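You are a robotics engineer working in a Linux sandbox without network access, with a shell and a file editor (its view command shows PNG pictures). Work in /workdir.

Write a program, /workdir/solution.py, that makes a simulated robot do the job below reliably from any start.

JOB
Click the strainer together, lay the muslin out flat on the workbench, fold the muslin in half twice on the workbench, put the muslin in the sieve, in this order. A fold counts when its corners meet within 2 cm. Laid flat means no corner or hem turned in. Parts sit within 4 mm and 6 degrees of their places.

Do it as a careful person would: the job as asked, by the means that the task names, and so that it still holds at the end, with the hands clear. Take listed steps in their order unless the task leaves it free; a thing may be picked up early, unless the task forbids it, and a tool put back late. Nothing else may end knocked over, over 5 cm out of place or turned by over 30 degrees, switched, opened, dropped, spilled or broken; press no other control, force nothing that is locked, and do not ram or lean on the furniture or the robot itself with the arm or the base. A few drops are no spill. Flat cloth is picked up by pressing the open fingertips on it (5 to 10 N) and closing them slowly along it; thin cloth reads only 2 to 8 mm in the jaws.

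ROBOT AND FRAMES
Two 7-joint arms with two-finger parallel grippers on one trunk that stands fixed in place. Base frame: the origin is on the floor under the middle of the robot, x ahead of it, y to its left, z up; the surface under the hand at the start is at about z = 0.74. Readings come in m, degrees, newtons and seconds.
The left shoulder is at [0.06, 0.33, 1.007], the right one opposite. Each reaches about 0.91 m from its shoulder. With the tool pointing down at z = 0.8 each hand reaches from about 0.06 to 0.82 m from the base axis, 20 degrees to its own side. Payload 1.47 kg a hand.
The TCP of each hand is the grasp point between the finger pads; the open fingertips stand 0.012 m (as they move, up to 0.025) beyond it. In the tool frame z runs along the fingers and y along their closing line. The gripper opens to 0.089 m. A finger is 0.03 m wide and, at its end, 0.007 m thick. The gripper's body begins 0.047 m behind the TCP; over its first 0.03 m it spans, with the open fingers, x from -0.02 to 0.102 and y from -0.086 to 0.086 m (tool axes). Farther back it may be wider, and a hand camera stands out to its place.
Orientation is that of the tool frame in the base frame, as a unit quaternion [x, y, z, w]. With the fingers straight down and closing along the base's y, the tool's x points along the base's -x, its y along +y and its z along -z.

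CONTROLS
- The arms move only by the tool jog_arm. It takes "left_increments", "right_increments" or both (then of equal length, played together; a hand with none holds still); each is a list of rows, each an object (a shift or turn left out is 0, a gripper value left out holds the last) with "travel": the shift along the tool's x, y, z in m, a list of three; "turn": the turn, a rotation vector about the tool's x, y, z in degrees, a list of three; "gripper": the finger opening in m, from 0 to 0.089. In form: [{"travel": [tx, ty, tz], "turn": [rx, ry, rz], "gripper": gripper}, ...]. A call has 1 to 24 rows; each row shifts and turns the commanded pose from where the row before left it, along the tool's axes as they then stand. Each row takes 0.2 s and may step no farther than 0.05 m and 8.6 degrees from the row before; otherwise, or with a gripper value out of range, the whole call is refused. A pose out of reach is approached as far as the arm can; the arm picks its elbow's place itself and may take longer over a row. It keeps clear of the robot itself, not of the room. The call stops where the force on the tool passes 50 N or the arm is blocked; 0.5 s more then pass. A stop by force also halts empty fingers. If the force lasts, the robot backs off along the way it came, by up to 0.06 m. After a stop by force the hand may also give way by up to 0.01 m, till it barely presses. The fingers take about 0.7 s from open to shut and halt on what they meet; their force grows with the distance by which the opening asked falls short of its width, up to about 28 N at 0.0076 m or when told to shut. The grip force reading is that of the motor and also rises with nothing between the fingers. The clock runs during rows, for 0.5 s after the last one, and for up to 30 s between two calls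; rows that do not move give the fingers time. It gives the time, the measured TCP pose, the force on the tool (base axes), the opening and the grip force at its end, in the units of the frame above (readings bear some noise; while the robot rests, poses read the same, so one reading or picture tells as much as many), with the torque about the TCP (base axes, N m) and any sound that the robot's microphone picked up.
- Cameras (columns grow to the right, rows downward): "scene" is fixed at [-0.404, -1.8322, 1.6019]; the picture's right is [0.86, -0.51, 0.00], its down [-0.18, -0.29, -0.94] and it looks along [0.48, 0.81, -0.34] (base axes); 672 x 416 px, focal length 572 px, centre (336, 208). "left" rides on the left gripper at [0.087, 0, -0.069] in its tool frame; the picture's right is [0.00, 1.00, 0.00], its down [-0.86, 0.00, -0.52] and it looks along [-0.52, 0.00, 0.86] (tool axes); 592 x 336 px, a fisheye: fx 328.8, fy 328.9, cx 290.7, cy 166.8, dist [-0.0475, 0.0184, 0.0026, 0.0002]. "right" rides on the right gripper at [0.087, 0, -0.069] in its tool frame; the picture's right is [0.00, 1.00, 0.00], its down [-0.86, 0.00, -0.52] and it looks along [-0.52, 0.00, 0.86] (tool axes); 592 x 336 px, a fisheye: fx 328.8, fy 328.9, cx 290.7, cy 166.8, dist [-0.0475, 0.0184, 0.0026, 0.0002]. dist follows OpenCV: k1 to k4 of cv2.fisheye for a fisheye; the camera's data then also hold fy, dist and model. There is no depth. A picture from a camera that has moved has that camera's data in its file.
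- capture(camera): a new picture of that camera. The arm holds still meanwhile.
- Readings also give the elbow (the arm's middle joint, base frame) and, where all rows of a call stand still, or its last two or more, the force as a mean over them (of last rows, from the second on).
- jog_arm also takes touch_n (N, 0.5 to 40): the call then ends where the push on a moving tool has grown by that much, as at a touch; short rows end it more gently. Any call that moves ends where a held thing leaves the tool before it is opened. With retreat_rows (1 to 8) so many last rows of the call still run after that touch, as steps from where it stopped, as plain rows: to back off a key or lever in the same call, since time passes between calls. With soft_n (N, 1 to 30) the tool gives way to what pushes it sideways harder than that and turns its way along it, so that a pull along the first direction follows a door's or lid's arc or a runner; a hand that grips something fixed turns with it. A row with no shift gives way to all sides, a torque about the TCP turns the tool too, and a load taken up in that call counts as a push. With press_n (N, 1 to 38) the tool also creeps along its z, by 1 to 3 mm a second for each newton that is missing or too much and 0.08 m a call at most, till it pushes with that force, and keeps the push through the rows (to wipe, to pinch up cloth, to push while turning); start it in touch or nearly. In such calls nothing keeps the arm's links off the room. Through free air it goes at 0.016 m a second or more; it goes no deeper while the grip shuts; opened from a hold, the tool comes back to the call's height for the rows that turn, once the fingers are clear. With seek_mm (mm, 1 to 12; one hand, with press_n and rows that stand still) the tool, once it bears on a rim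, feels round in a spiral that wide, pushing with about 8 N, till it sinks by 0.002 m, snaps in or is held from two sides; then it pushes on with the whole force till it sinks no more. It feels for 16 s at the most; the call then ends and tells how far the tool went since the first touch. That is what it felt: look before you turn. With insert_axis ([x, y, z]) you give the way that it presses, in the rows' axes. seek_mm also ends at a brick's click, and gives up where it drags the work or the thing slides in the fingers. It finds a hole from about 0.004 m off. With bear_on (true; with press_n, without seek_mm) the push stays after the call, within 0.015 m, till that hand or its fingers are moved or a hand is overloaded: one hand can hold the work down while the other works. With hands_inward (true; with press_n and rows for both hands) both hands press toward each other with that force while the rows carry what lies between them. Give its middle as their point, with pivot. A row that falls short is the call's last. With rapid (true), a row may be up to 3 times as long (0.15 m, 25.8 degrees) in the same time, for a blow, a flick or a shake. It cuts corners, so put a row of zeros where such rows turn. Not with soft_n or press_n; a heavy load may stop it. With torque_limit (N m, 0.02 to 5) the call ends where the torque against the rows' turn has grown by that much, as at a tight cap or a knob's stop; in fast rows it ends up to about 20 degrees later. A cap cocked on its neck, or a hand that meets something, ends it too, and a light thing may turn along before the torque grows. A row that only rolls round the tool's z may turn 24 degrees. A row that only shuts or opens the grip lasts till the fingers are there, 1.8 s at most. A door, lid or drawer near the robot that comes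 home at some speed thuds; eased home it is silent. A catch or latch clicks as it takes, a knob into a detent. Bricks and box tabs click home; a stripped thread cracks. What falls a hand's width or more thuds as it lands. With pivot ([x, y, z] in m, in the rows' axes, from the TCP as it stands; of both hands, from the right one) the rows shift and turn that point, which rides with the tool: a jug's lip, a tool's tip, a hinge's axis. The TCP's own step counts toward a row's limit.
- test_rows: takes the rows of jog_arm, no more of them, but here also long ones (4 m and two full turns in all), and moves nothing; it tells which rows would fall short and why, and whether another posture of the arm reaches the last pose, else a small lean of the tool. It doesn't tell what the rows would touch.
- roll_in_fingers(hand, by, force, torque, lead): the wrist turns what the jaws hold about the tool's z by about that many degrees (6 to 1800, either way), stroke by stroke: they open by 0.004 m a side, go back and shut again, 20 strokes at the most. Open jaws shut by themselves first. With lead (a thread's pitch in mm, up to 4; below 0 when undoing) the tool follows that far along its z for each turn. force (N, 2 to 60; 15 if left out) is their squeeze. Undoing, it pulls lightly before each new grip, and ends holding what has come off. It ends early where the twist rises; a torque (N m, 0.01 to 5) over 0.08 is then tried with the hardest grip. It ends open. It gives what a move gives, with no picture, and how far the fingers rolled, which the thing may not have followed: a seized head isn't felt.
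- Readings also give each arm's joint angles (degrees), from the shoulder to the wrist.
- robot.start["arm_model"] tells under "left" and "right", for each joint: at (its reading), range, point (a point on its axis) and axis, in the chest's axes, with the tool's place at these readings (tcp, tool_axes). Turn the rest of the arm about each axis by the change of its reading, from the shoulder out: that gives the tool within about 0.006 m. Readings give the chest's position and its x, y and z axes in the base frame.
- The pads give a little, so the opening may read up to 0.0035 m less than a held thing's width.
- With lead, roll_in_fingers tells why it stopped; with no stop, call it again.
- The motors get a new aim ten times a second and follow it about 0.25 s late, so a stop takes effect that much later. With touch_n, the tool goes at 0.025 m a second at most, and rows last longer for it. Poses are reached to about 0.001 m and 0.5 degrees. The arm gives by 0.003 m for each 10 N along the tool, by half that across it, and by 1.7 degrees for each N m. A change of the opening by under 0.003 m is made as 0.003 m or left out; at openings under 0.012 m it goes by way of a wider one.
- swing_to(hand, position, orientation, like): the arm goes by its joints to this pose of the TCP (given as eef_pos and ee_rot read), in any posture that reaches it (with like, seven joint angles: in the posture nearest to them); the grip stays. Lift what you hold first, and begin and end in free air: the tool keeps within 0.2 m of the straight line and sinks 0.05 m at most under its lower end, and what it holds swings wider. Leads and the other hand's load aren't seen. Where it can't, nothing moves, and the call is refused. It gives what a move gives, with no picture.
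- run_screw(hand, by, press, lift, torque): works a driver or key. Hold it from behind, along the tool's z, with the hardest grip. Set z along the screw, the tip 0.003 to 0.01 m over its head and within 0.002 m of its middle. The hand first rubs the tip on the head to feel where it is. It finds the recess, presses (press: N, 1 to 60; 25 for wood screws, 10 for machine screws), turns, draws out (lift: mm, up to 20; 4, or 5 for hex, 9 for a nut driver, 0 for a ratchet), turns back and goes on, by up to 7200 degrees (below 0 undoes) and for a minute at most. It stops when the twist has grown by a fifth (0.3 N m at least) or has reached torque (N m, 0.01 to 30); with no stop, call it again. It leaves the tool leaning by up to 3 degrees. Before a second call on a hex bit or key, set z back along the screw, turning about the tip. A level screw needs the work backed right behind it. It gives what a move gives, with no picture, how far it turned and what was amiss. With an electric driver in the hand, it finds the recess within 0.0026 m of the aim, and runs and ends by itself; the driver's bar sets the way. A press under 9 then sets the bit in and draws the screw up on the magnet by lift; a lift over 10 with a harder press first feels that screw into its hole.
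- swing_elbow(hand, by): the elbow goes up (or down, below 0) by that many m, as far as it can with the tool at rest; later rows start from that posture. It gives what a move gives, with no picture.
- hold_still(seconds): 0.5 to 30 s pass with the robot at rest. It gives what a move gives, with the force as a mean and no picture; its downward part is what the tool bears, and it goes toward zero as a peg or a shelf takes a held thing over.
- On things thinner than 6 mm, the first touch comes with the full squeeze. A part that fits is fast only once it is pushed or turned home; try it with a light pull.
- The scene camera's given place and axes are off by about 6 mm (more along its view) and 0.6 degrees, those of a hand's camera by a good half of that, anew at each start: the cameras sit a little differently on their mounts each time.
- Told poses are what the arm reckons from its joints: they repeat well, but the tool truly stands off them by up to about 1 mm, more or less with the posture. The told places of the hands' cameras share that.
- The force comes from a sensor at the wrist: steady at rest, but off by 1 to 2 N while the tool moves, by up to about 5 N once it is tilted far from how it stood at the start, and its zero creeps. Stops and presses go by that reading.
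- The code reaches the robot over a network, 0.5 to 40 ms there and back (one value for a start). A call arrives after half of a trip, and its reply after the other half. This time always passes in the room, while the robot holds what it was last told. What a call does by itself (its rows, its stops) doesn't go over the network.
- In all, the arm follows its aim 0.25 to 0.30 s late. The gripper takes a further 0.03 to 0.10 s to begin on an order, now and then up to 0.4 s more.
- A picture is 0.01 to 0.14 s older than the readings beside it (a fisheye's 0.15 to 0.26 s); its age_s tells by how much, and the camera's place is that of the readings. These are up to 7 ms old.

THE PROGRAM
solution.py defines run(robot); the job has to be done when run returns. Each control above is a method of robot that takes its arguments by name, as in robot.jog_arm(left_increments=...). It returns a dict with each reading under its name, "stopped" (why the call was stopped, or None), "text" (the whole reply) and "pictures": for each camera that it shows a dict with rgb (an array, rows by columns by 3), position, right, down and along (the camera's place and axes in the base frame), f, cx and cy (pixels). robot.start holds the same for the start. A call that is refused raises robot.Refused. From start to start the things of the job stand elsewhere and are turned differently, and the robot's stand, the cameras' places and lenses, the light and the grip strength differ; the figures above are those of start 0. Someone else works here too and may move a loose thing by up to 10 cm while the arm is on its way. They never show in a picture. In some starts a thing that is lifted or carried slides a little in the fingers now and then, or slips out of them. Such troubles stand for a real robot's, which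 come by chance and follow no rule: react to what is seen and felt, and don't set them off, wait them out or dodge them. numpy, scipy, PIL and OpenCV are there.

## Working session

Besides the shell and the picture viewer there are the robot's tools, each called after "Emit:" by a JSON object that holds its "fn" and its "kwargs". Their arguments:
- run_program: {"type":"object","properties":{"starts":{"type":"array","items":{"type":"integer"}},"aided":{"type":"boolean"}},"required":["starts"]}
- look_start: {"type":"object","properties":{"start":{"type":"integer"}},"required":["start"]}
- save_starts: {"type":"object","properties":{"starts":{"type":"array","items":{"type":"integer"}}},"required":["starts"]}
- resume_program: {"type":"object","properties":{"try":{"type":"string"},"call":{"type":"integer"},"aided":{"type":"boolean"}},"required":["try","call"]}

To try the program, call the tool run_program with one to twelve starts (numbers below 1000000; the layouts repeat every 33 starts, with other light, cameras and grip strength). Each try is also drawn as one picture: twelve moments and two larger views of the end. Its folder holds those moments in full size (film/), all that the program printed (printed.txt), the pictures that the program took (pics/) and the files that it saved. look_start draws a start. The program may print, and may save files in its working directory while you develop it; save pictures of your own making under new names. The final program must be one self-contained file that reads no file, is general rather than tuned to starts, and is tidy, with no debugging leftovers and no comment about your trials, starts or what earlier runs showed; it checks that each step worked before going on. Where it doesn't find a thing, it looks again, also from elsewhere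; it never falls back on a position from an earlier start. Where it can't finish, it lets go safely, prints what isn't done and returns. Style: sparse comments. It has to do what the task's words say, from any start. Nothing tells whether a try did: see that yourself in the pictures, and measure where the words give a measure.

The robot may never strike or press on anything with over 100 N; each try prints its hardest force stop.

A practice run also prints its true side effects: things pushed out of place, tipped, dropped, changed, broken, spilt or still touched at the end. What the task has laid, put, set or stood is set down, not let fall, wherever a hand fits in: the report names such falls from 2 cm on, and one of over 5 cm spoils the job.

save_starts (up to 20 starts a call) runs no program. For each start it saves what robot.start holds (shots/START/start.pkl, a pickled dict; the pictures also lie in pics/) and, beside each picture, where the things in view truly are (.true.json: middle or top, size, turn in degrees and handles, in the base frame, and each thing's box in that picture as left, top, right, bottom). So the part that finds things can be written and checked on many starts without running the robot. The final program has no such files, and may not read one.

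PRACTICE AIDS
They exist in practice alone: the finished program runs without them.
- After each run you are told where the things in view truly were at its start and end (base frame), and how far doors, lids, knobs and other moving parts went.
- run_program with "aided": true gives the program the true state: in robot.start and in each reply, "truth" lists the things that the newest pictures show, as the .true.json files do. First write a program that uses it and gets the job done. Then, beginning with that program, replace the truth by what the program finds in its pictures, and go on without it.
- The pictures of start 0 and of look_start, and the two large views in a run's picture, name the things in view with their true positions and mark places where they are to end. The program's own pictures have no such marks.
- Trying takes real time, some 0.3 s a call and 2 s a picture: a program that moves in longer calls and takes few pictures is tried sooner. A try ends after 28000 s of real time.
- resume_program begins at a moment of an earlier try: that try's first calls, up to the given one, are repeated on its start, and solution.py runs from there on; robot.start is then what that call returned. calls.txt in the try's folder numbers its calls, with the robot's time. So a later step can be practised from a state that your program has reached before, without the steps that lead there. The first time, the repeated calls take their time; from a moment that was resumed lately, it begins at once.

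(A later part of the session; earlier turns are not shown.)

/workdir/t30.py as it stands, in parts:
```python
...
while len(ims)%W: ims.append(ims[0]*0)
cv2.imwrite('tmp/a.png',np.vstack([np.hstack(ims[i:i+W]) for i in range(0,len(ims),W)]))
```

Emit:
{"fn": "run_program", "kwargs": {"starts": [1000,1001,1002,1003,1004,1005,1006,1007,1008,1009,1010,1011]}}

```text
start 1000: the program ran to its end; ended at 852 s after 498 calls; force stops 0; side effects: none; picture: runs/085_start1000/film.png
truly, at the start (base frame, m): catch basin middle [0.373, -0.298, 0.758], turned -94.0 degrees; mesh tray middle [0.533, 0.383, 0.773], turned 159.0 degrees; drain plug middle [0.341, 0.471, 0.766], turned 77.0 degrees; stand leg middle [0.266, 0.467, 0.79], turned -72.0 degrees; stand leg middle [0.326, 0.369, 0.79], turned 84.0 degrees; stand leg middle [0.355, 0.246, 0.79], turned 35.0 degrees; stand leg middle [0.353, 0.32, 0.79], turned 92.0 degrees; muslin middle [0.611, -0.288, 0.76], its own corners [[0.703, -0.225, 0.741], [0.667, -0.337, 0.741], [0.617, -0.438, 0.753], [0.49, -0.217, 0.757]], 34% lying open; workbench top [0.63, 0.3, 0.74], turned -90.0 degrees; sieve top [0.533, 0.383, 0.767], turned 159.0 degrees; strainer board middle [0.445, 0.347, 0.751], turned -92.0 degrees
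truly, at the end (base frame, m): catch basin middle [0.48, -0.324, 0.758], turned -90.0 degrees; mesh tray middle [0.481, -0.324, 0.84], turned 90.0 degrees; drain plug middle [0.48, -0.324, 0.763], turned 4.0 degrees; stand leg middle [0.562, -0.242, 0.787], turned -170.0 degrees; stand leg middle [0.398, -0.243, 0.787], turned 40.0 degrees; stand leg middle [0.399, -0.407, 0.787], turned -9.0 degrees; stand leg middle [0.563, -0.406, 0.787], turned 48.0 degrees; muslin middle [0.49, -0.325, 0.837], its own corners [[0.409, -0.258, 0.839], [0.414, -0.248, 0.835], [0.41, -0.247, 0.836], [0.412, -0.253, 0.837]], 26% lying open; workbench top [0.63, 0.3, 0.74], turned -90.0 degrees; sieve top [0.481, -0.324, 0.835], turned -90.0 degrees; strainer board middle [0.445, 0.346, 0.751], turned -92.0 degrees
trying again: stopped in row 3 (left hand): the held thing left the tool; the commanded pose is now the measured one

start 1001: the program ran to its end; ended at 786 s after 441 calls; force stops 0; side effects: none; picture: runs/085_start1001/film.png
truly, at the start (base frame, m): catch basin middle [0.412, -0.185, 0.758], turned -89.0 degrees; mesh tray middle [0.575, 0.268, 0.769], turned -128.0 degrees; drain plug middle [0.314, 0.524, 0.757], turned 176.0 degrees; stand leg middle [0.53, 0.513, 0.79], turned -172.0 degrees; stand leg middle [0.526, 0.457, 0.79], turned 34.0 degrees; stand leg middle [0.371, 0.354, 0.79], turned 149.0 degrees; stand leg middle [0.379, 0.3, 0.79], turned -90.0 degrees; muslin middle [0.661, -0.237, 0.759], its own corners [[0.753, -0.175, 0.741], [0.717, -0.287, 0.741], [0.667, -0.389, 0.753], [0.53, -0.171, 0.742]], 35% lying open; workbench top [0.68, 0.35, 0.74], turned -90.0 degrees; sieve top [0.575, 0.268, 0.764],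 turned -128.0 degrees; strainer board middle [0.505, 0.405, 0.751], turned -90.0 degrees
truly, at the end (base frame, m): catch basin middle [0.478, -0.276, 0.758], turned -89.0 degrees; mesh tray middle [0.479, -0.275, 0.84], turned -179.0 degrees; stand leg middle [0.559, -0.193, 0.787], turned 145.0 degrees; stand leg middle [0.395, -0.195, 0.787], turned -26.0 degrees; stand leg middle [0.561, -0.357, 0.787], turned 109.0 degrees; stand leg middle [0.397, -0.359, 0.787], turned -135.0 degrees; muslin middle [0.481, -0.279, 0.838], its own corners [[0.4, -0.207, 0.837], [0.411, -0.201, 0.835], [0.408, -0.196, 0.836], [0.402, -0.202, 0.837]], 27% lying open; workbench top [0.68, 0.35, 0.74], turned -90.0 degrees; sieve top [0.479, -0.275, 0.835], turned -89.0 degrees; strainer board middle [0.505, 0.405, 0.751], turned -90.0 degrees

start 1002: the program ran to its end; ended at 1284 s after 765 calls; force stops 0; side effects: none; picture: runs/085_start1002/film.png
truly, at the start (base frame, m): catch basin middle [0.419, -0.261, 0.758], turned -84.0 degrees; mesh tray middle [0.564, 0.269, 0.769], turned -99.0 degrees; drain plug middle [0.293, 0.352, 0.753], turned 94.0 degrees; stand leg middle [0.425, 0.453, 0.79], turned 41.0 degrees; stand leg middle [0.473, 0.457, 0.79], turned -19.0 degrees; stand leg middle [0.374, 0.542, 0.781], turned 126.0 degrees; stand leg middle [0.375, 0.43, 0.79], turned -6.0 degrees; muslin middle [0.661, -0.238, 0.759], its own corners [[0.753, -0.175, 0.741], [0.717, -0.287, 0.741], [0.668, -0.389, 0.752], [0.53, -0.172, 0.742]], 35% lying open; workbench top [0.68, 0.35, 0.74], turned -90.0 degrees; sieve top [0.564, 0.269, 0.764], turned -99.0 degrees; strainer board middle [0.505, 0.405, 0.751], turned -90.0 degrees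; strainer leaflet middle [0.865, 0.176, 0.873], turned -86.0 degrees
truly, at the end (base frame, m): catch basin middle [0.414, 0.03, 0.758], turned -88.0 degrees; mesh tray middle [0.564, 0.269, 0.769], turned -99.0 degrees; drain plug middle [0.579, 0.075, 0.757], turned 44.0 degrees; stand leg middle [0.335, -0.054, 0.787], turned -27.0 degrees; stand leg middle [0.329, 0.11, 0.787], turned 0.0 degrees; stand leg middle [0.498, -0.049, 0.787], turned 68.0 degrees; stand leg middle [0.349, -0.024, 0.756], turned -138.0 degrees; muslin middle [0.661, -0.239, 0.759], its own corners [[0.753, -0.175, 0.741], [0.717, -0.287, 0.741], [0.668, -0.389, 0.752], [0.533, -0.201, 0.749]], 33% lying open; workbench top [0.68, 0.35, 0.74], turned -90.0 degrees; sieve top [0.564, 0.269, 0.764], turned -99.0 degrees; strainer board middle [0.505, 0.405, 0.751], turned -90.0 degrees
trying again: the leg did not click
trying again: stopped in row 4 (left hand): the arm was blocked (hand on the other arm); the commanded pose is now the measured one
trying again: [ 0.48 -0.28  0.81] is out of reach
trying again: [ 0.48 -0.32  0.81] is out of reach
trying again: the plug did not go in
trying again: the plug did not go in
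trying again: the plug is not in the fingers
trying again: the plug did not go in
trying again: the plug did not go in
not done: click the strainer together; lay the muslin flat, fold it twice and put it in the sieve (the plug did not go in)

start 1003: the program ran to its end; ended at 880 s after 514 calls; force stops 0; side effects: none; picture: runs/085_start1003/film.png
truly, at the start (base frame, m): catch basin middle [0.426, -0.24, 0.758], turned -86.0 degrees; mesh tray middle [0.599, 0.33, 0.773], turned 100.0 degrees; drain plug middle [0.408, 0.446, 0.766], turned -178.0 degrees; stand leg middle [0.304, 0.232, 0.781], turned -139.0 degrees; stand leg middle [0.326, 0.191, 0.751], turned 169.0 degrees; stand leg middle [0.378, 0.392, 0.79], turned -119.0 degrees; stand leg middle [0.32, 0.284, 0.781], turned 14.0 degrees; muslin middle [0.661, -0.287, 0.761], its own corners [[0.753, -0.225, 0.741], [0.717, -0.337, 0.741], [0.664, -0.436, 0.761], [0.536, -0.217, 0.753]], 33% lying open; workbench top [0.68, 0.3, 0.74], turned -90.0 degrees; sieve top [0.599, 0.33, 0.767], turned 100.0 degrees; strainer board middle [0.536, 0.351, 0.751], turned -91.0 degrees
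truly, at the end (base frame, m): catch basin middle [0.478, -0.323, 0.758], turned -89.0 degrees; mesh tray middle [0.479, -0.322, 0.84], turned 91.0 degrees; drain plug middle [0.478, -0.323, 0.763], turned 120.0 degrees; stand leg middle [0.397, -0.406, 0.787], turned 170.0 degrees; stand leg middle [0.56, -0.24, 0.787], turned -93.0 degrees; stand leg middle [0.396, -0.242, 0.787], turned -178.0 degrees; stand leg middle [0.561, -0.404, 0.787], turned -16.0 degrees; muslin middle [0.483, -0.322, 0.837], its own corners [[0.401, -0.253, 0.836], [0.412, -0.245, 0.835], [0.407, -0.241, 0.836], [0.407, -0.247, 0.837]], 27% lying open; sieve top [0.479, -0.322, 0.835], turned -89.0 degrees; strainer board middle [0.536, 0.351, 0.751], turned -91.0 degrees
trying again: stopped in row 23 (left hand): the held thing left the tool; the commanded pose is now the measured one

start 1004: the program ran to its end; ended at 841 s after 502 calls; force stops 0; side effects: none; picture: runs/085_start1004/film.png
truly, at the start (base frame, m): catch basin middle [0.42, -0.212, 0.758], turned -91.0 degrees; mesh tray middle [0.606, 0.398, 0.769], turned 1.0 degrees; drain plug middle [0.408, 0.288, 0.766], turned -171.0 degrees; stand leg middle [0.409, 0.518, 0.751], turned 151.0 degrees; stand leg middle [0.36, 0.469, 0.751], turned -161.0 degrees; stand leg middle [0.375, 0.338, 0.79], turned 92.0 degrees; stand leg middle [0.313, 0.318, 0.781], turned 28.0 degrees; muslin middle [0.661, -0.238, 0.76], its own corners [[0.753, -0.175, 0.741], [0.717, -0.287, 0.741], [0.666, -0.389, 0.755], [0.531, -0.17, 0.748]], 34% lying open; workbench top [0.68, 0.35, 0.74], turned -90.0 degrees; sieve top [0.606, 0.398, 0.764], turned 1.0 degrees; strainer board middle [0.535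, 0.306, 0.751], turned -89.0 degrees
truly, at the end (base frame, m): catch basin middle [0.476, -0.272, 0.758], turned -89.0 degrees; mesh tray middle [0.477, -0.272, 0.84], turned -89.0 degrees; drain plug middle [0.476, -0.272, 0.763], turned 161.0 degrees; stand leg middle [0.392, -0.192, 0.787], turned 60.0 degrees; stand leg middle [0.556, -0.189, 0.787], turned 61.0 degrees; stand leg middle [0.559, -0.353, 0.787], turned 47.0 degrees; stand leg middle [0.395, -0.356, 0.787], turned -22.0 degrees; muslin middle [0.479, -0.273, 0.837], its own corners [[0.399, -0.203, 0.837], [0.408, -0.196, 0.835], [0.405, -0.193, 0.836], [0.401, -0.196, 0.837]], 27% lying open; workbench top [0.68, 0.35, 0.74], turned -90.0 degrees; sieve top [0.477, -0.272, 0.835], turned -89.0 degrees; strainer board middle [0.535, 0.306, 0.751], turned -89.0 degrees
trying again: stopped in row 20 (left hand): the held thing left the tool; the commanded pose is now the measured one

start 1005: the program ran to its end; ended at 781 s after 442 calls; force stops 0; side effects: none; picture: runs/085_start1005/film.png
truly, at the start (base frame, m): catch basin middle [0.417, -0.297, 0.758], turned -87.0 degrees; mesh tray middle [0.601, 0.312, 0.773], turned -83.0 degrees; drain plug middle [0.423, 0.393, 0.757], turned 174.0 degrees; stand leg middle [0.339, 0.306, 0.79], turned 75.0 degrees; stand leg middle [0.355, 0.115, 0.781], turned -6.0 degrees; stand leg middle [0.41, 0.252, 0.79], turned 51.0 degrees; stand leg middle [0.413, 0.332, 0.79], turned 52.0 degrees; muslin middle [0.661, -0.388, 0.759], its own corners [[0.753, -0.326, 0.741], [0.717, -0.437, 0.741], [0.665, -0.538, 0.757], [0.531, -0.317, 0.742]], 35% lying open; workbench top [0.68, 0.2, 0.74], turned -90.0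 degrees; sieve top [0.601, 0.312, 0.767], turned -83.0 degrees; strainer board middle [0.505, 0.255, 0.751], turned -90.0 degrees
truly, at the end (base frame, m): catch basin middle [0.478, -0.422, 0.758], turned -89.0 degrees; mesh tray middle [0.479, -0.421, 0.84], turned -89.0 degrees; stand leg middle [0.395, -0.341, 0.787], turned 31.0 degrees; stand leg middle [0.559, -0.339, 0.787], turned 23.0 degrees; muslin middle [0.481, -0.426, 0.837], its own corners [[0.401, -0.353, 0.838], [0.407, -0.351, 0.835], [0.406, -0.346, 0.836], [0.404, -0.349, 0.838]], 27% lying open; workbench top [0.68, 0.2, 0.74], turned -90.0 degrees; sieve top [0.479, -0.421, 0.835], turned -89.0 degrees; strainer board middle [0.505, 0.255, 0.751], turned -90.0 degrees

start 1006: the program ran to its end; ended at 770 s after 440 calls; force stops 0; side effects: none; picture: runs/085_start1006/film.png
truly, at the start (base frame, m): catch basin middle [0.408, -0.144, 0.758], turned -91.0 degrees; mesh tray middle [0.605, 0.517, 0.773], turned 177.0 degrees; drain plug middle [0.322, 0.587, 0.757], turned 13.0 degrees; stand leg middle [0.404, 0.567, 0.79], turned 39.0 degrees; stand leg middle [0.341, 0.524, 0.79], turned -31.0 degrees; stand leg middle [0.569, 0.346, 0.79], turned 38.0 degrees; stand leg middle [0.429, 0.354, 0.79], turned -122.0 degrees; muslin middle [0.66, -0.187, 0.759], its own corners [[0.753, -0.125, 0.741], [0.717, -0.237, 0.741], [0.667, -0.339, 0.754], [0.53, -0.121, 0.742]], 35% lying open; workbench top [0.68, 0.4, 0.74], turned -90.0 degrees; sieve top [0.605, 0.517, 0.767], turned 177.0 degrees
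truly, at the end (base frame, m): catch basin middle [0.477, -0.223, 0.758], turned -89.0 degrees; mesh tray middle [0.478, -0.223, 0.84], turned 91.0 degrees; stand leg middle [0.558, -0.14, 0.787], turned -19.0 degrees; stand leg middle [0.394, -0.142, 0.787], turned -107.0 degrees; stand leg middle [0.56, -0.304, 0.787], turned -6.0 degrees; stand leg middle [0.396, -0.306, 0.787], turned 179.0 degrees; muslin middle [0.485, -0.225, 0.837], its own corners [[0.4, -0.159, 0.837], [0.408, -0.15, 0.835], [0.404, -0.148, 0.836], [0.404, -0.153, 0.838]], 27% lying open; workbench top [0.68, 0.4, 0.74], turned -90.0 degrees; sieve top [0.478, -0.223, 0.835], turned -89.0 degrees; strainer board middle [0.519, 0.469, 0.751], turned -89.0 degrees

start 1007: the program ran to its end; ended at 806 s after 462 calls; force stops 0; side effects: none; picture: runs/085_start1007/film.png
truly, at the start (base frame, m): catch basin middle [0.466, -0.293, 0.758], turned -88.0 degrees; mesh tray middle [0.694, 0.44, 0.769], turned -92.0 degrees; drain plug middle [0.462, 0.378, 0.766], turned 119.0 degrees; stand leg middle [0.458, 0.222, 0.781], turned -23.0 degrees; stand leg middle [0.359, 0.247, 0.781], turned 161.0 degrees; stand leg middle [0.394, 0.463, 0.79], turned -98.0 degrees; stand leg middle [0.49, 0.463, 0.76], turned -107.0 degrees; muslin middle [0.711, -0.288, 0.759], its own corners [[0.803, -0.225, 0.741], [0.767, -0.337, 0.741], [0.718, -0.439, 0.752], [0.58, -0.221, 0.742]], 35% lying open; workbench top [0.73, 0.3, 0.74], turned -90.0 degrees; sieve top [0.694, 0.439, 0.763], turned -92.0 degrees; strainer board middle [0.568, 0.381, 0.751], turned -91.0 degrees
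truly, at the end (base frame, m): catch basin middle [0.478, -0.325, 0.758], turned -90.0 degrees; mesh tray middle [0.479, -0.325, 0.84], turned -180.0 degrees; stand leg middle [0.396, -0.243, 0.787], turned -168.0 degrees; stand leg middle [0.56, -0.243, 0.787], turned -115.0 degrees; muslin middle [0.482, -0.327, 0.837], its own corners [[0.4, -0.254, 0.838], [0.412, -0.248, 0.835], [0.409, -0.246, 0.836], [0.406, -0.251, 0.838]], 26% lying open; workbench top [0.73, 0.3, 0.74], turned -90.0 degrees; sieve top [0.479, -0.325, 0.835], turned -90.0 degrees; strainer board middle [0.568, 0.381, 0.751], turned -91.0 degrees

start 1008: the program ran to its end; ended at 853 s after 484 calls; force stops 0; side effects: none; picture: runs/085_start1008/film.png
truly, at the start (base frame, m): catch basin middle [0.517, -0.324, 0.758], turned -87.0 degrees; mesh tray middle [0.683, 0.333, 0.773], turned -84.0 degrees; drain plug middle [0.46, 0.353, 0.766], turned -125.0 degrees; stand leg middle [0.4, 0.287, 0.751], turned 95.0 degrees; stand leg middle [0.533, 0.351, 0.79], turned -51.0 degrees; stand leg middle [0.518, 0.294, 0.79], turned 28.0 degrees; stand leg middle [0.588, 0.066, 0.781], turned -146.0 degrees; muslin middle [0.761, -0.338, 0.759], its own corners [[0.853, -0.275, 0.741], [0.817, -0.387, 0.741], [0.768, -0.489, 0.752], [0.63, -0.271, 0.742]], 35% lying open; workbench top [0.78, 0.25, 0.74], turned -90.0 degrees; sieve top [0.683, 0.333, 0.767], turned -84.0 degrees; strainer board middle [0.623, 0.327, 0.751], turned -84.0 degrees
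truly, at the end (base frame, m): catch basin middle [0.503, -0.374, 0.758], turned -89.0 degrees; mesh tray middle [0.504, -0.373, 0.84], turned -89.0 degrees; stand leg middle [0.584, -0.291, 0.787], turned -134.0 degrees; stand leg middle [0.42, -0.293, 0.787], turned -80.0 degrees; muslin middle [0.511, -0.373, 0.837], its own corners [[0.433, -0.301, 0.837], [0.433, -0.297, 0.835], [0.434, -0.295, 0.836], [0.437, -0.295, 0.837]], 26% lying open; workbench top [0.78, 0.25, 0.74], turned -90.0 degrees; sieve top [0.504, -0.373, 0.835], turned -89.0 degrees; strainer board middle [0.623, 0.327, 0.751], turned -84.0 degrees

start 1009: the program ran to its end; ended at 1065 s after 618 calls; force stops 0; side effects: none; picture: runs/085_start1009/film.png
truly, at the start (base frame, m): catch basin middle [0.48, -0.321, 0.758], turned -89.0 degrees; mesh tray middle [0.645, 0.272, 0.773], turned -98.0 degrees; drain plug middle [0.361, 0.417, 0.757], turned -50.0 degrees; stand leg middle [0.444, 0.417, 0.79], turned -126.0 degrees; stand leg middle [0.453, 0.331, 0.79], turned 116.0 degrees; stand leg middle [0.442, 0.167, 0.781], turned -161.0 degrees; stand leg middle [0.4, 0.255, 0.79], turned -88.0 degrees; muslin middle [0.711, -0.337, 0.761], its own corners [[0.803, -0.274, 0.741], [0.767, -0.387, 0.741], [0.716, -0.485, 0.761], [0.59, -0.268, 0.756]], 33% lying open; workbench top [0.73, 0.25, 0.74], turned -90.0 degrees; sieve top [0.645, 0.272, 0.767], turned -98.0 degrees; strainer board middle [0.562, 0.322, 0.751], turned -93.0 degrees
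truly, at the end (base frame, m): catch basin middle [0.479, -0.374, 0.758], turned -90.0 degrees; mesh tray middle [0.48, -0.373, 0.84], turned -90.0 degrees; stand leg middle [0.396, -0.292, 0.787], turned -170.0 degrees; stand leg middle [0.56, -0.291, 0.787], turned -76.0 degrees; muslin middle [0.481, -0.372, 0.837], its own corners [[0.398, -0.303, 0.837], [0.405, -0.296, 0.835], [0.405, -0.293, 0.836], [0.401, -0.298, 0.837]], 27% lying open; workbench top [0.73, 0.25, 0.74], turned -90.0 degrees; sieve top [0.48, -0.373, 0.835], turned -90.0 degrees; strainer board middle [0.562, 0.322, 0.751], turned -93.0 degrees
trying again: stopped in row 9 (left hand): the held thing left the tool; the commanded pose is now the measured one
trying again: stopped in row 23 (left hand): the held thing left the tool; the commanded pose is now the measured one

start 1010: the program ran to its end; ended at 933 s after 550 calls; force stops 0; side effects: none; picture: runs/085_start1010/film.png
truly, at the start (base frame, m): catch basin middle [0.528, -0.315, 0.758], turned -92.0 degrees; mesh tray middle [0.685, 0.409, 0.769], turned -74.0 degrees; drain plug middle [0.537, 0.164, 0.753], turned -61.0 degrees; stand leg middle [0.523, 0.433, 0.79], turned -82.0 degrees; stand leg middle [0.616, 0.232, 0.79], turned -37.0 degrees; stand leg middle [0.405, 0.278, 0.751], turned -91.0 degrees; stand leg middle [0.414, 0.329, 0.781], turned 92.0 degrees; muslin middle [0.761, -0.337, 0.76], its own corners [[0.853, -0.275, 0.741], [0.817, -0.387, 0.741], [0.765, -0.486, 0.759], [0.64, -0.275, 0.759]], 33% lying open; workbench top [0.78, 0.25, 0.74], turned -90.0 degrees; sieve top [0.685, 0.409, 0.764], turned -74.0 degrees; strainer board middle [0.628, 0.322, 0.751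], turned -88.0 degrees
truly, at the end (base frame, m): catch basin middle [0.501, -0.374, 0.758], turned -90.0 degrees; mesh tray middle [0.502, -0.373, 0.84], turned -90.0 degrees; stand leg middle [0.419, -0.293, 0.787], turned -123.0 degrees; stand leg middle [0.583, -0.291, 0.787], turned 155.0 degrees; muslin middle [0.506, -0.376, 0.837], its own corners [[0.421, -0.307, 0.838], [0.429, -0.302, 0.835], [0.43, -0.298, 0.836], [0.424, -0.301, 0.837]], 27% lying open; workbench top [0.78, 0.25, 0.74], turned -90.0 degrees; sieve top [0.502, -0.373, 0.835], turned -90.0 degrees; strainer board middle [0.628, 0.322, 0.751], turned -88.0 degrees
trying again: stopped in row 9 (left hand): the held thing left the tool; the commanded pose is now the measured one

start 1011: the program ran to its end; ended at 1033 s after 602 calls; force stops 0; side effects: none; picture: runs/085_start1011/film.png
truly, at the start (base frame, m): catch basin middle [0.515, -0.327, 0.758], turned -91.0 degrees; mesh tray middle [0.694, 0.223, 0.769], turned -72.0 degrees; drain plug middle [0.608, 0.429, 0.766], turned 39.0 degrees; stand leg middle [0.409, 0.174, 0.781], turned 94.0 degrees; stand leg middle [0.67, 0.396, 0.79], turned 77.0 degrees; stand leg middle [0.498, 0.195, 0.79], turned -143.0 degrees; stand leg middle [0.531, 0.442, 0.781], turned -53.0 degrees; muslin middle [0.761, -0.338, 0.759], its own corners [[0.853, -0.275, 0.741], [0.817, -0.387, 0.741], [0.767, -0.489, 0.753], [0.63, -0.272, 0.742]], 35% lying open; workbench top [0.78, 0.25, 0.74], turned -90.0 degrees; sieve top [0.694, 0.223, 0.764], turned -72.0 degrees
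truly, at the end (base frame, m): catch basin middle [0.502, -0.375, 0.758], turned -89.0 degrees; mesh tray middle [0.503, -0.375, 0.84], turned -179.0 degrees; stand leg middle [0.583, -0.292, 0.787], turned -7.0 degrees; stand leg middle [0.419, -0.294, 0.787], turned -111.0 degrees; muslin middle [0.505, -0.375, 0.837], its own corners [[0.427, -0.301, 0.838], [0.431, -0.296, 0.835], [0.431, -0.295, 0.836], [0.429, -0.298, 0.838]], 27% lying open; workbench top [0.78, 0.25, 0.74], turned -90.0 degrees; sieve top [0.503, -0.375, 0.835], turned -89.0 degrees; strainer board middle [0.602, 0.3, 0.751], turned -89.0 degrees
trying again: stopped in row 10 (left hand): the held thing left the tool; the commanded pose is now the measured one
trying again: the leg did not go in
```

```bash
cd /workdir; mkdir -p keep; cp solution.py keep/final_085.py; cp -r src keep/src_085; ls runs/085_start1002 | head; ls runs/085_start1002/pics | wc -l; head -c 1200 runs/085_start1002/calls.txt; sed -n 60,200p runs/085_start1002/calls.txt | cut -c1-110 | awk '{printf "%s | ", $0} NR%3==0{print ""}' | head -60
```

```text
calls.txt
film
film.png
pics
printed.txt
solution.py
394
1 3.7 s swing_to
2 7.5 s swing_to
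3 9.4 s jog_arm
4 10.4 s hold_still
5 10.5 s capture
6 14.9 s jog_arm
7 15.9 s hold_still
8 15.9 s capture
9 17.7 s jog_arm
10 18.7 s hold_still
11 18.7 s capture
12 20.4 s jog_arm
13 21.5 s hold_still
14 21.5 s capture
15 26.6 s jog_arm
16 27.6 s hold_still
17 27.6 s capture
18 31.0 s jog_arm
19 32.0 s hold_still
20 32.0 s capture
21 34.1 s jog_arm
22 35.1 s hold_still
23 35.1 s capture
24 37.4 s jog_arm
25 38.4 s hold_still
26 38.5 s capture
27 40.4 s jog_arm
28 41.4 s hold_still
29 41.4 s capture
30 45.4 s jog_arm
31 46.4 s hold_still
32 46.4 s capture
33 48.1 s jog_arm
34 49.1 s hold_still
35 49.2 s capture
36 52.5 s jog_arm
37 53.5 s hold_still
38 53.5 s capture
39 60.0 s jog_arm
40 62.7 s jog_arm
41 63.7 s hold_still
42 63.7 s capture
43 65.2 s jog_arm
44 67.0 s jog_arm
45 68.1 s jog_arm
46 72.6 s jog_arm
47 73.8 s jog_arm
48 74.7 s jog_arm
49 75.9 s jog_arm
50 80.0 s jog_arm
51 81.0 s hold_still
52 81.0 s capture
53 84.4 s jog_arm
54 85.4 s hold_still
55 85.4 s capture
56 89.1 s jog_arm
57 90.1 s hold_still
58 90.1 s capture
59 91.8 s jog_arm
60 92.8 s hold_still
61 92.8 s capture
62 94.6 s jog_arm
63 95.6 s hold_still
64 95.6 s capture
65 960 92.8 s hold_still | 61 92.8 s capture | 62 94.6 s jog_arm | 
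63 95.6 s hold_still | 64 95.6 s capture | 65 97.0 s hold_still | 
66 97.0 s capture | 67 98.9 s jog_arm | 68 101.7 s swing_to | 
69 104.5 s jog_arm | 70 105.5 s hold_still | 71 105.5 s capture | 
72 107.4 s jog_arm | 73 108.5 s hold_still | 74 108.5 s capture | 
75 112.6 s jog_arm | 76 113.6 s hold_still | 77 113.6 s capture | 
78 114.8 s jog_arm | 79 118.5 s jog_arm | 80 119.7 s jog_arm | 
81 125.2 s jog_arm | 82 130.5 s jog_arm | 83 131.5 s jog_arm | 
84 132.5 s hold_still | 85 132.5 s capture | 86 136.5 s jog_arm | 
87 137.5 s hold_still | 88 137.5 s capture | 89 139.1 s jog_arm | 
90 140.6 s jog_arm | 91 142.7 s jog_arm | 92 144.8 s jog_arm | 
93 155.5 s jog_arm | 94 156.4 s jog_arm | 95 157.6 s jog_arm | 
96 158.6 s hold_still | 97 158.6 s capture | 98 161.0 s jog_arm | 
99 162.2 s jog_arm | 100 164.4 s jog_arm | 101 165.7 s jog_arm | 
102 166.6 s jog_arm | 103 168.5 s jog_arm | 104 173.6 s jog_arm | 
105 174.6 s hold_still | 106 174.7 s capture | 107 176.6 s jog_arm | 
108 177.6 s hold_still | 109 177.6 s capture | 110 179.8 s jog_arm | 
111 180.8 s hold_still | 112 180.8 s capture | 113 182.8 s jog_arm | 
114 183.8 s hold_still | 115 183.8 s capture | 116 187.7 s jog_arm | 
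117 188.8 s hold_still | 118 188.8 s capture | 119 190.5 s jog_arm | 
120 191.5 s hold_still | 121 191.5 s capture | 122 194.9 s jog_arm | 
123 195.9 s hold_still | 124 195.9 s capture | 125 196.9 s hold_still | 
126 196.9 s capture | 127 199.8 s jog_arm | 128 200.8 s hold_still | 
129 200.8 s capture | 130 205.2 s jog_arm | 131 206.2 s hold_still | 
132 206.2 s capture | 133 212.9 s jog_arm | 134 214.4 s jog_arm | 
135 215.4 s hold_still | 136 215.5 s capture | 137 219.3 s jog_arm | 
138 220.3 s hold_still | 139 220.3 s capture | 140 222.6 s jog_arm | 
141 223.6 s hold_still | 142 223.6 s capture | 143 224.9 s hold_still | 
144 224.9 s capture | 145 230.1 s jog_arm | 146 233.9 s jog_arm | 
147 234.9 s hold_still | 148 234.9 s capture | 149 236.4 s jog_arm | 
150 238.1 s jog_arm | 151 239.3 s jog_arm | 152 242.2 s jog_arm | 
153 243.3 s jog_arm | 154 244.3 s jog_arm | 155 245.4 s jog_arm | 
156 249.7 s jog_arm | 157 250.7 s hold_still | 158 250.7 s capture | 
159 254.1 s jog_arm | 160 255.1 s hold_still | 161 255.2 s capture | 
162 257.3 s jog_arm | 163 258.3 s hold_still | 164 258.3 s capture | 
165 259.7 s hold_still | 166 259.7 s capture | 167 263.8 s jog_arm | 
168 264.8 s hold_still | 169 264.8 s capture | 170 266.8 s jog_arm | 
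171 267.8 s hold_still | 172 267.8 s capture | 173 271.9 s jog_arm | 
174 273.0 s hold_still | 175 273.0 s capture | 176 274.1 s jog_arm | 
177 277.7 s jog_arm | 178 278.6 s jog_arm | 179 284.1 s jog_arm | 
180 289.5 s jog_arm | 181 290.8 s jog_arm | 182 291.8 s hold_still | 
183 291.8 s capture | 184 293.2 s jog_arm | 185 296.2 s jog_arm | 
186 298.4 s jog_arm | 187 300.5 s jog_arm | 188 301.9 s jog_arm | 
189 303.0 s jog_arm | 190 307.5 s jog_arm | 191 308.5 s hold_still | 
192 308.5 s capture | 193 310.4 s jog_arm | 194 311.4 s hold_still | 
195 311.4 s capture | 196 315.4 s jog_arm | 197 316.5 s hold_still | 
198 316.5 s capture | 199 317.6 s jog_arm | 200 321.4 s jog_arm | 
```

View /workdir/runs/085_start1002/film.png

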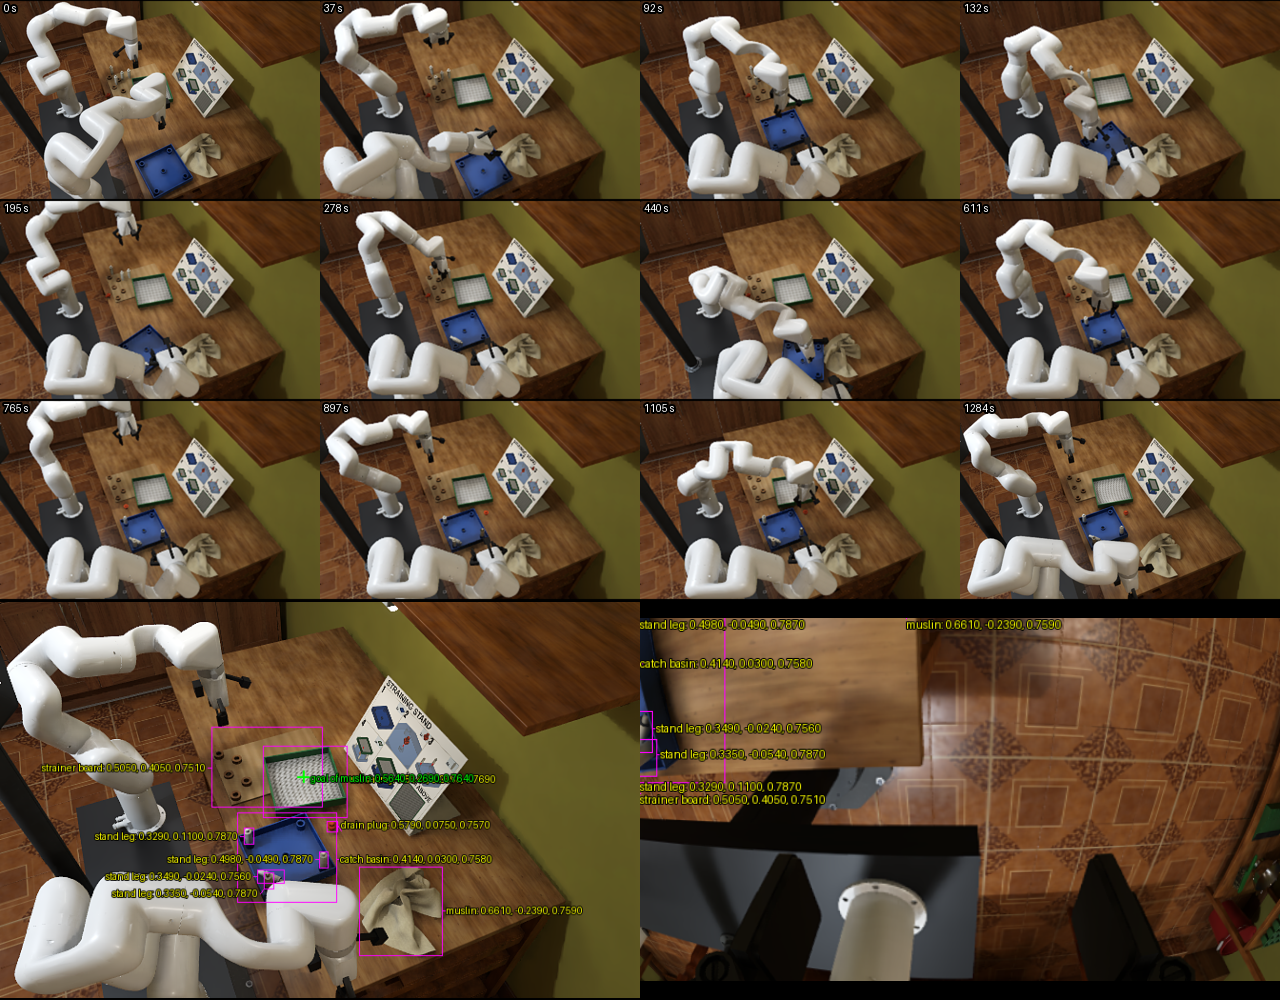

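```bash
cd /workdir; ls runs/085_start1002/pics | grep png | tr '\n' ' ' | cut -c1-3200; cat > pics.py <<'EOF'
# pics.py run start ids...
import sys,glob,cv2,numpy as np
n=int(sys.argv[1]); s=sys.argv[2]; ims=[]
for a in sys.argv[3:]:
    f=sorted(glob.glob('runs/%03d_start%s/pics/%03d_*.png'%(n,s,int(a))))[0]
    im=cv2.resize(cv2.imread(f),(592,336)); cv2.putText(im,f.split('/')[-1],(5,20),0,0.6,(0,255,255),2); ims.append(im)
W=3 if len(ims)>4 else 2
while len(ims)%W: ims.append(ims[0]*0)
cv2.imwrite('tmp/a.png',np.vstack([np.hstack(ims[i:i+W]) for i in range(0,len(ims),W)]))
EOF
cat src/z_dev.py
```

```text
000_left.png 000_right.png 000_scene.png 006_right.png 010_right.png 013_right.png 017_right.png 021_right.png 025_left.png 028_left.png 032_left.png 035_left.png 039_left.png 042_left.png 046_left.png 051_right.png 064_right.png 068_left.png 071_left.png 075_left.png 078_left.png 081_right.png 087_left.png 090_left.png 094_left.png 105_right.png 108_right.png 119_right.png 130_left.png 133_left.png 136_left.png 140_left.png 143_left.png 146_left.png 150_left.png 152_right.png 155_left.png 159_left.png 163_right.png 167_left.png 170_left.png 172_right.png 177_right.png 188_right.png 191_left.png 194_left.png 196_right.png 200_left.png 203_left.png 206_left.png 215_right.png 225_left.png 229_left.png 232_left.png 241_right.png 248_left.png 251_left.png 254_left.png 257_left.png 260_left.png 263_left.png 267_left.png 269_right.png 272_left.png 277_left.png 282_right.png 285_left.png 288_left.png 290_right.png 293_left.png 297_left.png 300_left.png 310_right.png 316_left.png 319_left.png 322_left.png 325_left.png 329_left.png 332_left.png 335_left.png 337_right.png 340_left.png 343_left.png 348_right.png 351_left.png 354_left.png 356_right.png 359_left.png 362_left.png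 365_left.png 372_right.png 381_left.png 384_left.png 391_left.png 397_right.png 409_right.png 419_right.png 422_left.png 425_left.png 428_right.png 431_left.png 434_left.png 438_left.png 449_left.png 452_left.png 456_left.png 464_right.png 480_left.png 483_left.png 486_left.png 489_left.png 492_left.png 495_left.png 499_left.png 501_right.png 504_left.png 507_left.png 511_right.png 514_left.png 517_left.png 519_right.png 522_left.png 525_left.png 529_left.png 535_right.png 551_left.png 554_left.png 557_left.png 560_left.png 563_left.png 566_left.png 569_left.png 571_right.png 574_left.png 577_left.png 582_right.png 585_left.png 588_left.png 590_right.png 595_left.png 598_left.png 602_left.png 610_left.png 613_left.png 617_left.png 620_left.png 623_left.png 626_left.png 629_left.png 631_right.png 634_left.png 637_left.png 641_right.png 644_left.png 647_left.png 649_right.png 652_left.png 656_left.png 659_left.png 665_right.png 668_right.png 683_left.png 686_left.png 690_left.png 693_left.png 696_left.png 699_left.png 702_left.png 704_right.png 707_left.png 710_left.png 714_right.png 717_left.png 720_left.png 722_right.png 725_left.png 728_left.png 732_left.png 738_right.png 753_left.png 757_left.png 760_left.png 763_left.png 766_left.png 769_left.png 772_left.png 774_right.png 777_left.png 780_left.png 784_right.png 787_left.png 790_left.png 792_right.png 797_left.png 800_left.png 804_left.png 810_right.png 


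# ================= dev hooks
import pickle as _pk, time as _tm, traceback as _tb
np.set_printoptions(precision=4, suppress=True, linewidth=250, legacy='1.25')
_S = {'t': 0, 'truth': [], 'n': 0, 'calls': 0, 'all': {}}
_print = print
def log(*a):
    with open('log.txt', 'a') as f: _print('%6.1f #%d' % (_S['t'], _S['calls']), *a, file=f)
def print(*a): _print(*a); log('PRINT', *a)
_NAMES = {'basin': 'catch basin', 'tray': 'mesh tray', 'leg': 'stand leg', 'plug': 'drain plug'}
def check(b, *a):
    T = [t for t in _S['truth'] if t['name'] == _NAMES[b.kind.name]]
    if not T: return log('CHECK', b.kind.name, b.centre, 'tilt %.0f m %.2f' % (b.tilt, b.match), *a)
    t = min(T, key=lambda t: norm(t['centre'] - b.centre))
    log('CHECK', b.kind.name, b.centre.round(3), 'err', ((b.centre - t['centre']) * 1000).round(1), 'tilt %.0f/%d' % (b.tilt, t['tilt']), 'yaw %.1f' % wrap(b.yaw - t['yaw'], 90) if b.kind in (TRAY, BASIN) else '', 'm %.2f' % b.match, *a)
def snap(*cams):
    for c in cams or ('scene',): _S['robot'].capture(camera=c)
    cloth('snap')
def true(name): return [t for t in _S['truth'] if t['name'] == name]
def cloth(*a):
    for m in _S['truth']:
        if m['name'] == 'muslin':
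            c = np.array(m['own_corners']); log('CLOTH', *a, (c * 1000).round().astype(int).tolist(), 'top', m['top_z'], 'open', m['lies_open'], 'sides', (norm(c - np.roll(c, -1, 0)) * 1000).round().astype(int)); return c
MODEL = {'left': {'at': [122.15, -31.5, -97.94, 101.9, -32.36, 75.69, -148.24], 'range': [[-175.0, 175.0], [-116.0, 118.0], [-175.0, 175.0], [-3.0, 181.0], [-175.0, 175.0], [-95.0, 178.0], [-175.0, 175.0]], 'point': [[0.06, 0.33, 0.0], [0.06, 0.33, 0.0], [0.1415, 0.4596, 0.2498], [0.1888, 0.4372, 0.246], [0.5066, 0.2894, 0.2251], [0.5066, 0.2894, 0.2251], [0.5714, 0.2495, 0.1282]], 'axis': [[0.0, 0.0, -1.0], [0.8467, -0.5321, 0.0], [-0.278, -0.4424, -0.8527], [0.3325, 0.7885, -0.5175], [-0.8245, 0.5094, 0.2464], [0.5259, 0.8505, 0.0016], [-0.0015, -0.0009, 1.0]], 'slides': [False, False, False, False, False, False, False], 'tcp': [0.5717, 0.2497, -0.0216], 'tool_axes': [[-1.0, -0.0004, -0.0015], [-0.0004, 1.0, 0.0009], [0.0015, 0.0009, -1.0]]}, 'right': {'at': [82.83, -23.05, -51.71, 124.88, -18.96, 70.91, -140.16], 'range': [[-175.0, 175.0], [-116.0, 118.0], [-175.0, 175.0], [-3.0, 181.0], [-175.0, 175.0], [-95.0, 178.0], [-175.0, 175.0]], 'point': [[0.06, -0.33, 0.0], [0.06, -0.33, 0.0], [0.0457, -0.4438, 0.2696], [0.0903, -0.4193, 0.2823], [0.3732, -0.2157, 0.2395], [0.3732, -0.2157, 0.2395], [0.4315, -0.167, 0.1425]], 'axis': [[0.0, 0.0, 1.0], [-0.9922, 0.1249, 0.0], [-0.0489, -0.3884, 0.9202], [-0.5246, 0.794, 0.3073], [0.7252, 0.6058, -0.3272], [-0.6411, 0.7675, 0.0002], [-0.0003, 0.0, -1.0]], 'slides': [False, False, False, False, False, False, False], 'tcp': [0.4315, -0.167, -0.0073], 'tool_axes': [[-1.0, -0.0005, 0.0003], [-0.0005, 1.0, 0.0001], [-0.0003, 0.0, -1.0]]}}
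class _Spy:
    def __init__(s, robot):
        _S['robot'] = s; s.r = robot; s.start = dict(robot.start); s.Refused = robot.Refused; s.last = dict(robot.start)
        if 'arm_model' not in s.start: s.start.update(s.hold_still(seconds=0.5), arm_model=MODEL)
    def __getattr__(s, name):
        def f(**k):
            r = getattr(s.r, name)(**k); _S['calls'] += 1
            s.last.update(r); _S['t'] = s.last['time']
            if r.get('truth'): _S['truth'] = r['truth']; _S['all'].update({t['name']: t for t in r['truth']})
            extra = [l[:150] for l in r['text'].split('\n') if not l.startswith(('time', 'left_', 'right_', 'chest', 'right joints', 'left joints', 'truth', 'taken', 'stops so far', 'head pan')) and 'as much as was asked' not in l]
            if name in ('jog_arm', 'swing_to'):
                for h in HANDS:
                    if h + '_increments' in k or k.get('hand') == h:
                        log('   .', h[0], np.array(r[h + '_eef_pos']), np.round(r[h + '_joint angles']).astype(int), 'F', r[h + '_contact_force'], 'g', r[h + '_opening'], r[h + '_grip_force'], {a: b for a, b in k.items() if a[-2:] in ('_n', 'mm')} or '')
            if extra: log('!!', extra)
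            if name == 'capture':
                _S['n'] += 1; _pk.dump((r['pictures'][k['camera']], {a: b for a, b in s.last.items() if a != 'pictures'}), open('cap_%03d_%s.pkl' % (_S['calls'], k['camera']), 'wb'))
            return r
        return f
_run = run
def run(robot):
    t = _tm.time()
    try: _run(_Spy(robot))
    except Exception as e: log(_tb.format_exc()); _print('EXC', repr(e))
    log('END wall %.0f cpu %.0f' % (_tm.time() - t, _tm.process_time()))
```

```bash
cd /workdir; python3 pics.py 85 1002 81 105 108 119 152 172 241 282 310
```

```text
(no output)
```

View /workdir/tmp/a.png

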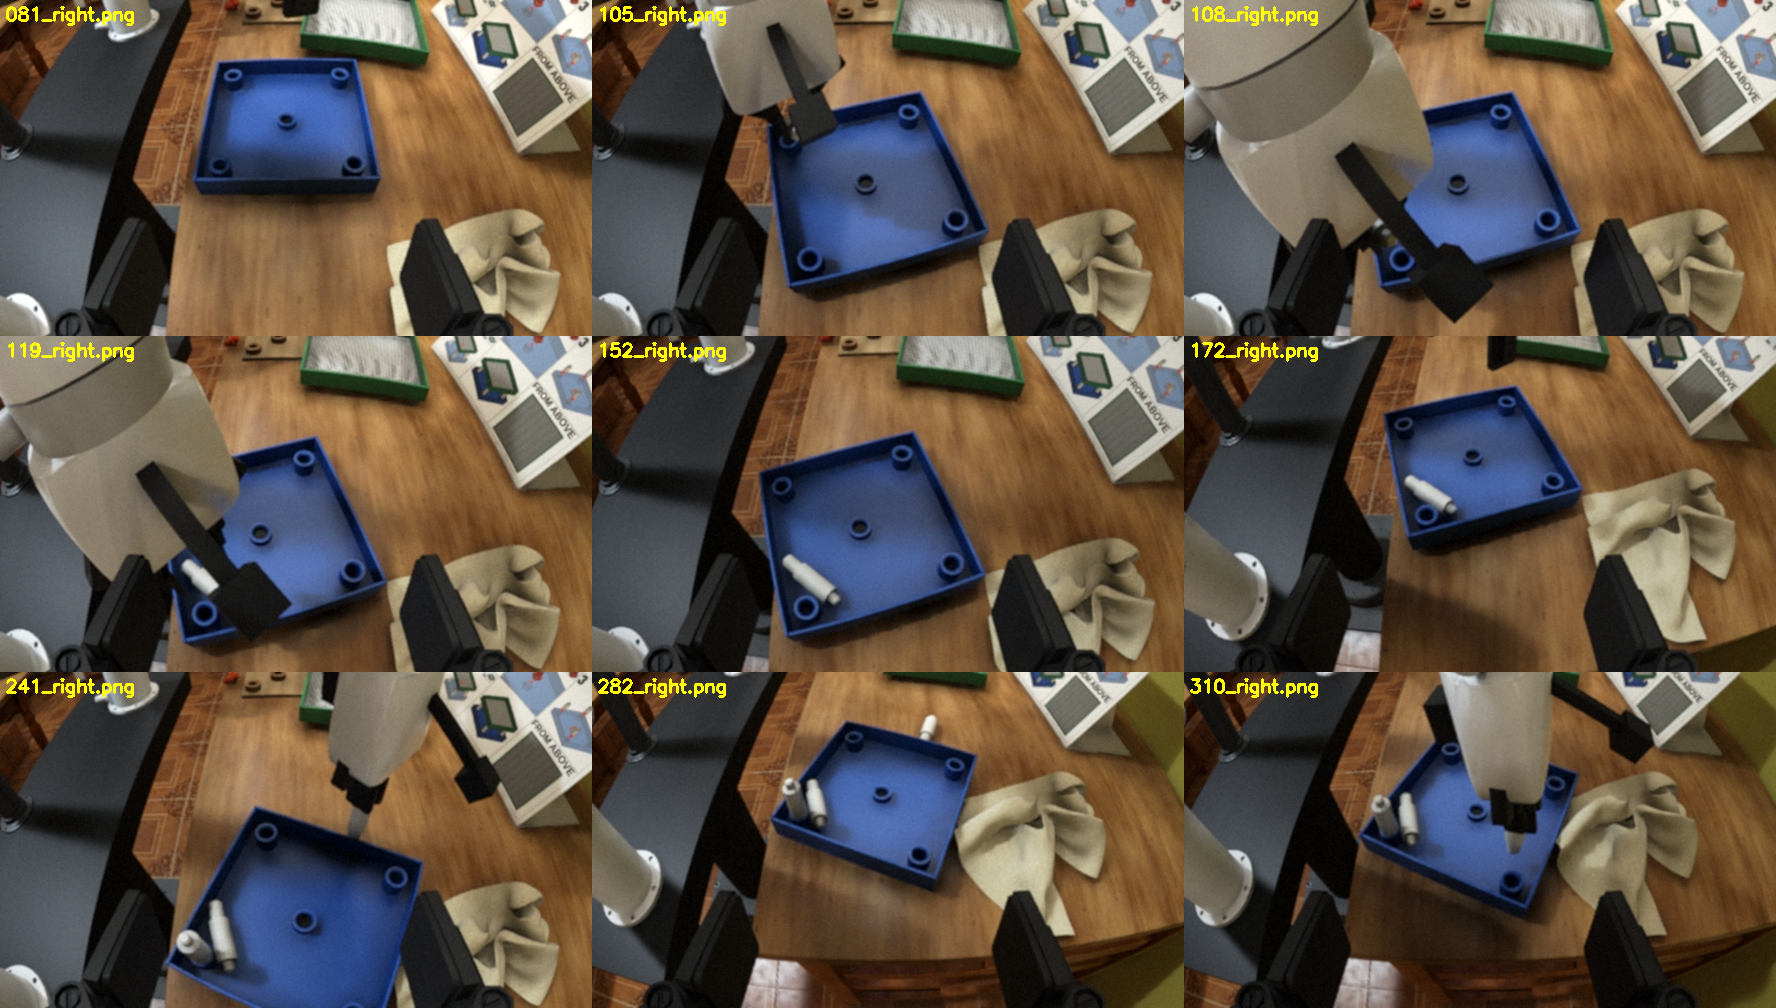

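```bash
cd /workdir; python3 pics.py 85 1002 372 397 456 464 529 535 659 665 668; grep -h -A4 'first stop' runs/0[678]*_start*/log.txt | grep -E 'first stop|pressed' | sed -E 's/.*(first stop|pressed) \[ *(.*)\] *(True|False)?/\1 \2 \3/' | awk '/first/{f=$5} /pressed/{printf "%d %s %d\n", f, $5, $4}' | sort -n | uniq -c
```

```text
      3 0 True -1
     19 0 True 0
    179 1 True 0
      2 2 True 0
      4 2 True 1
      5 3 True 1
      4 3 True 2
      1 6 True -1
      3 6 True 0
      1 6 True 4
      1 7 True -1
     33 7 True 0
     11 8 True 0
      1 8 True 1
      6 9 True 0
      1 9 True 1
      1 10 True 2
      1 10 True 3
      1 11 True 2
      2 11 True 3
      7 17 True 0
     13 18 True 0
      3 19 True 1
      2 20 True 0
      1 20 True 2
      1 21 True 19
      1 22 True 4
```

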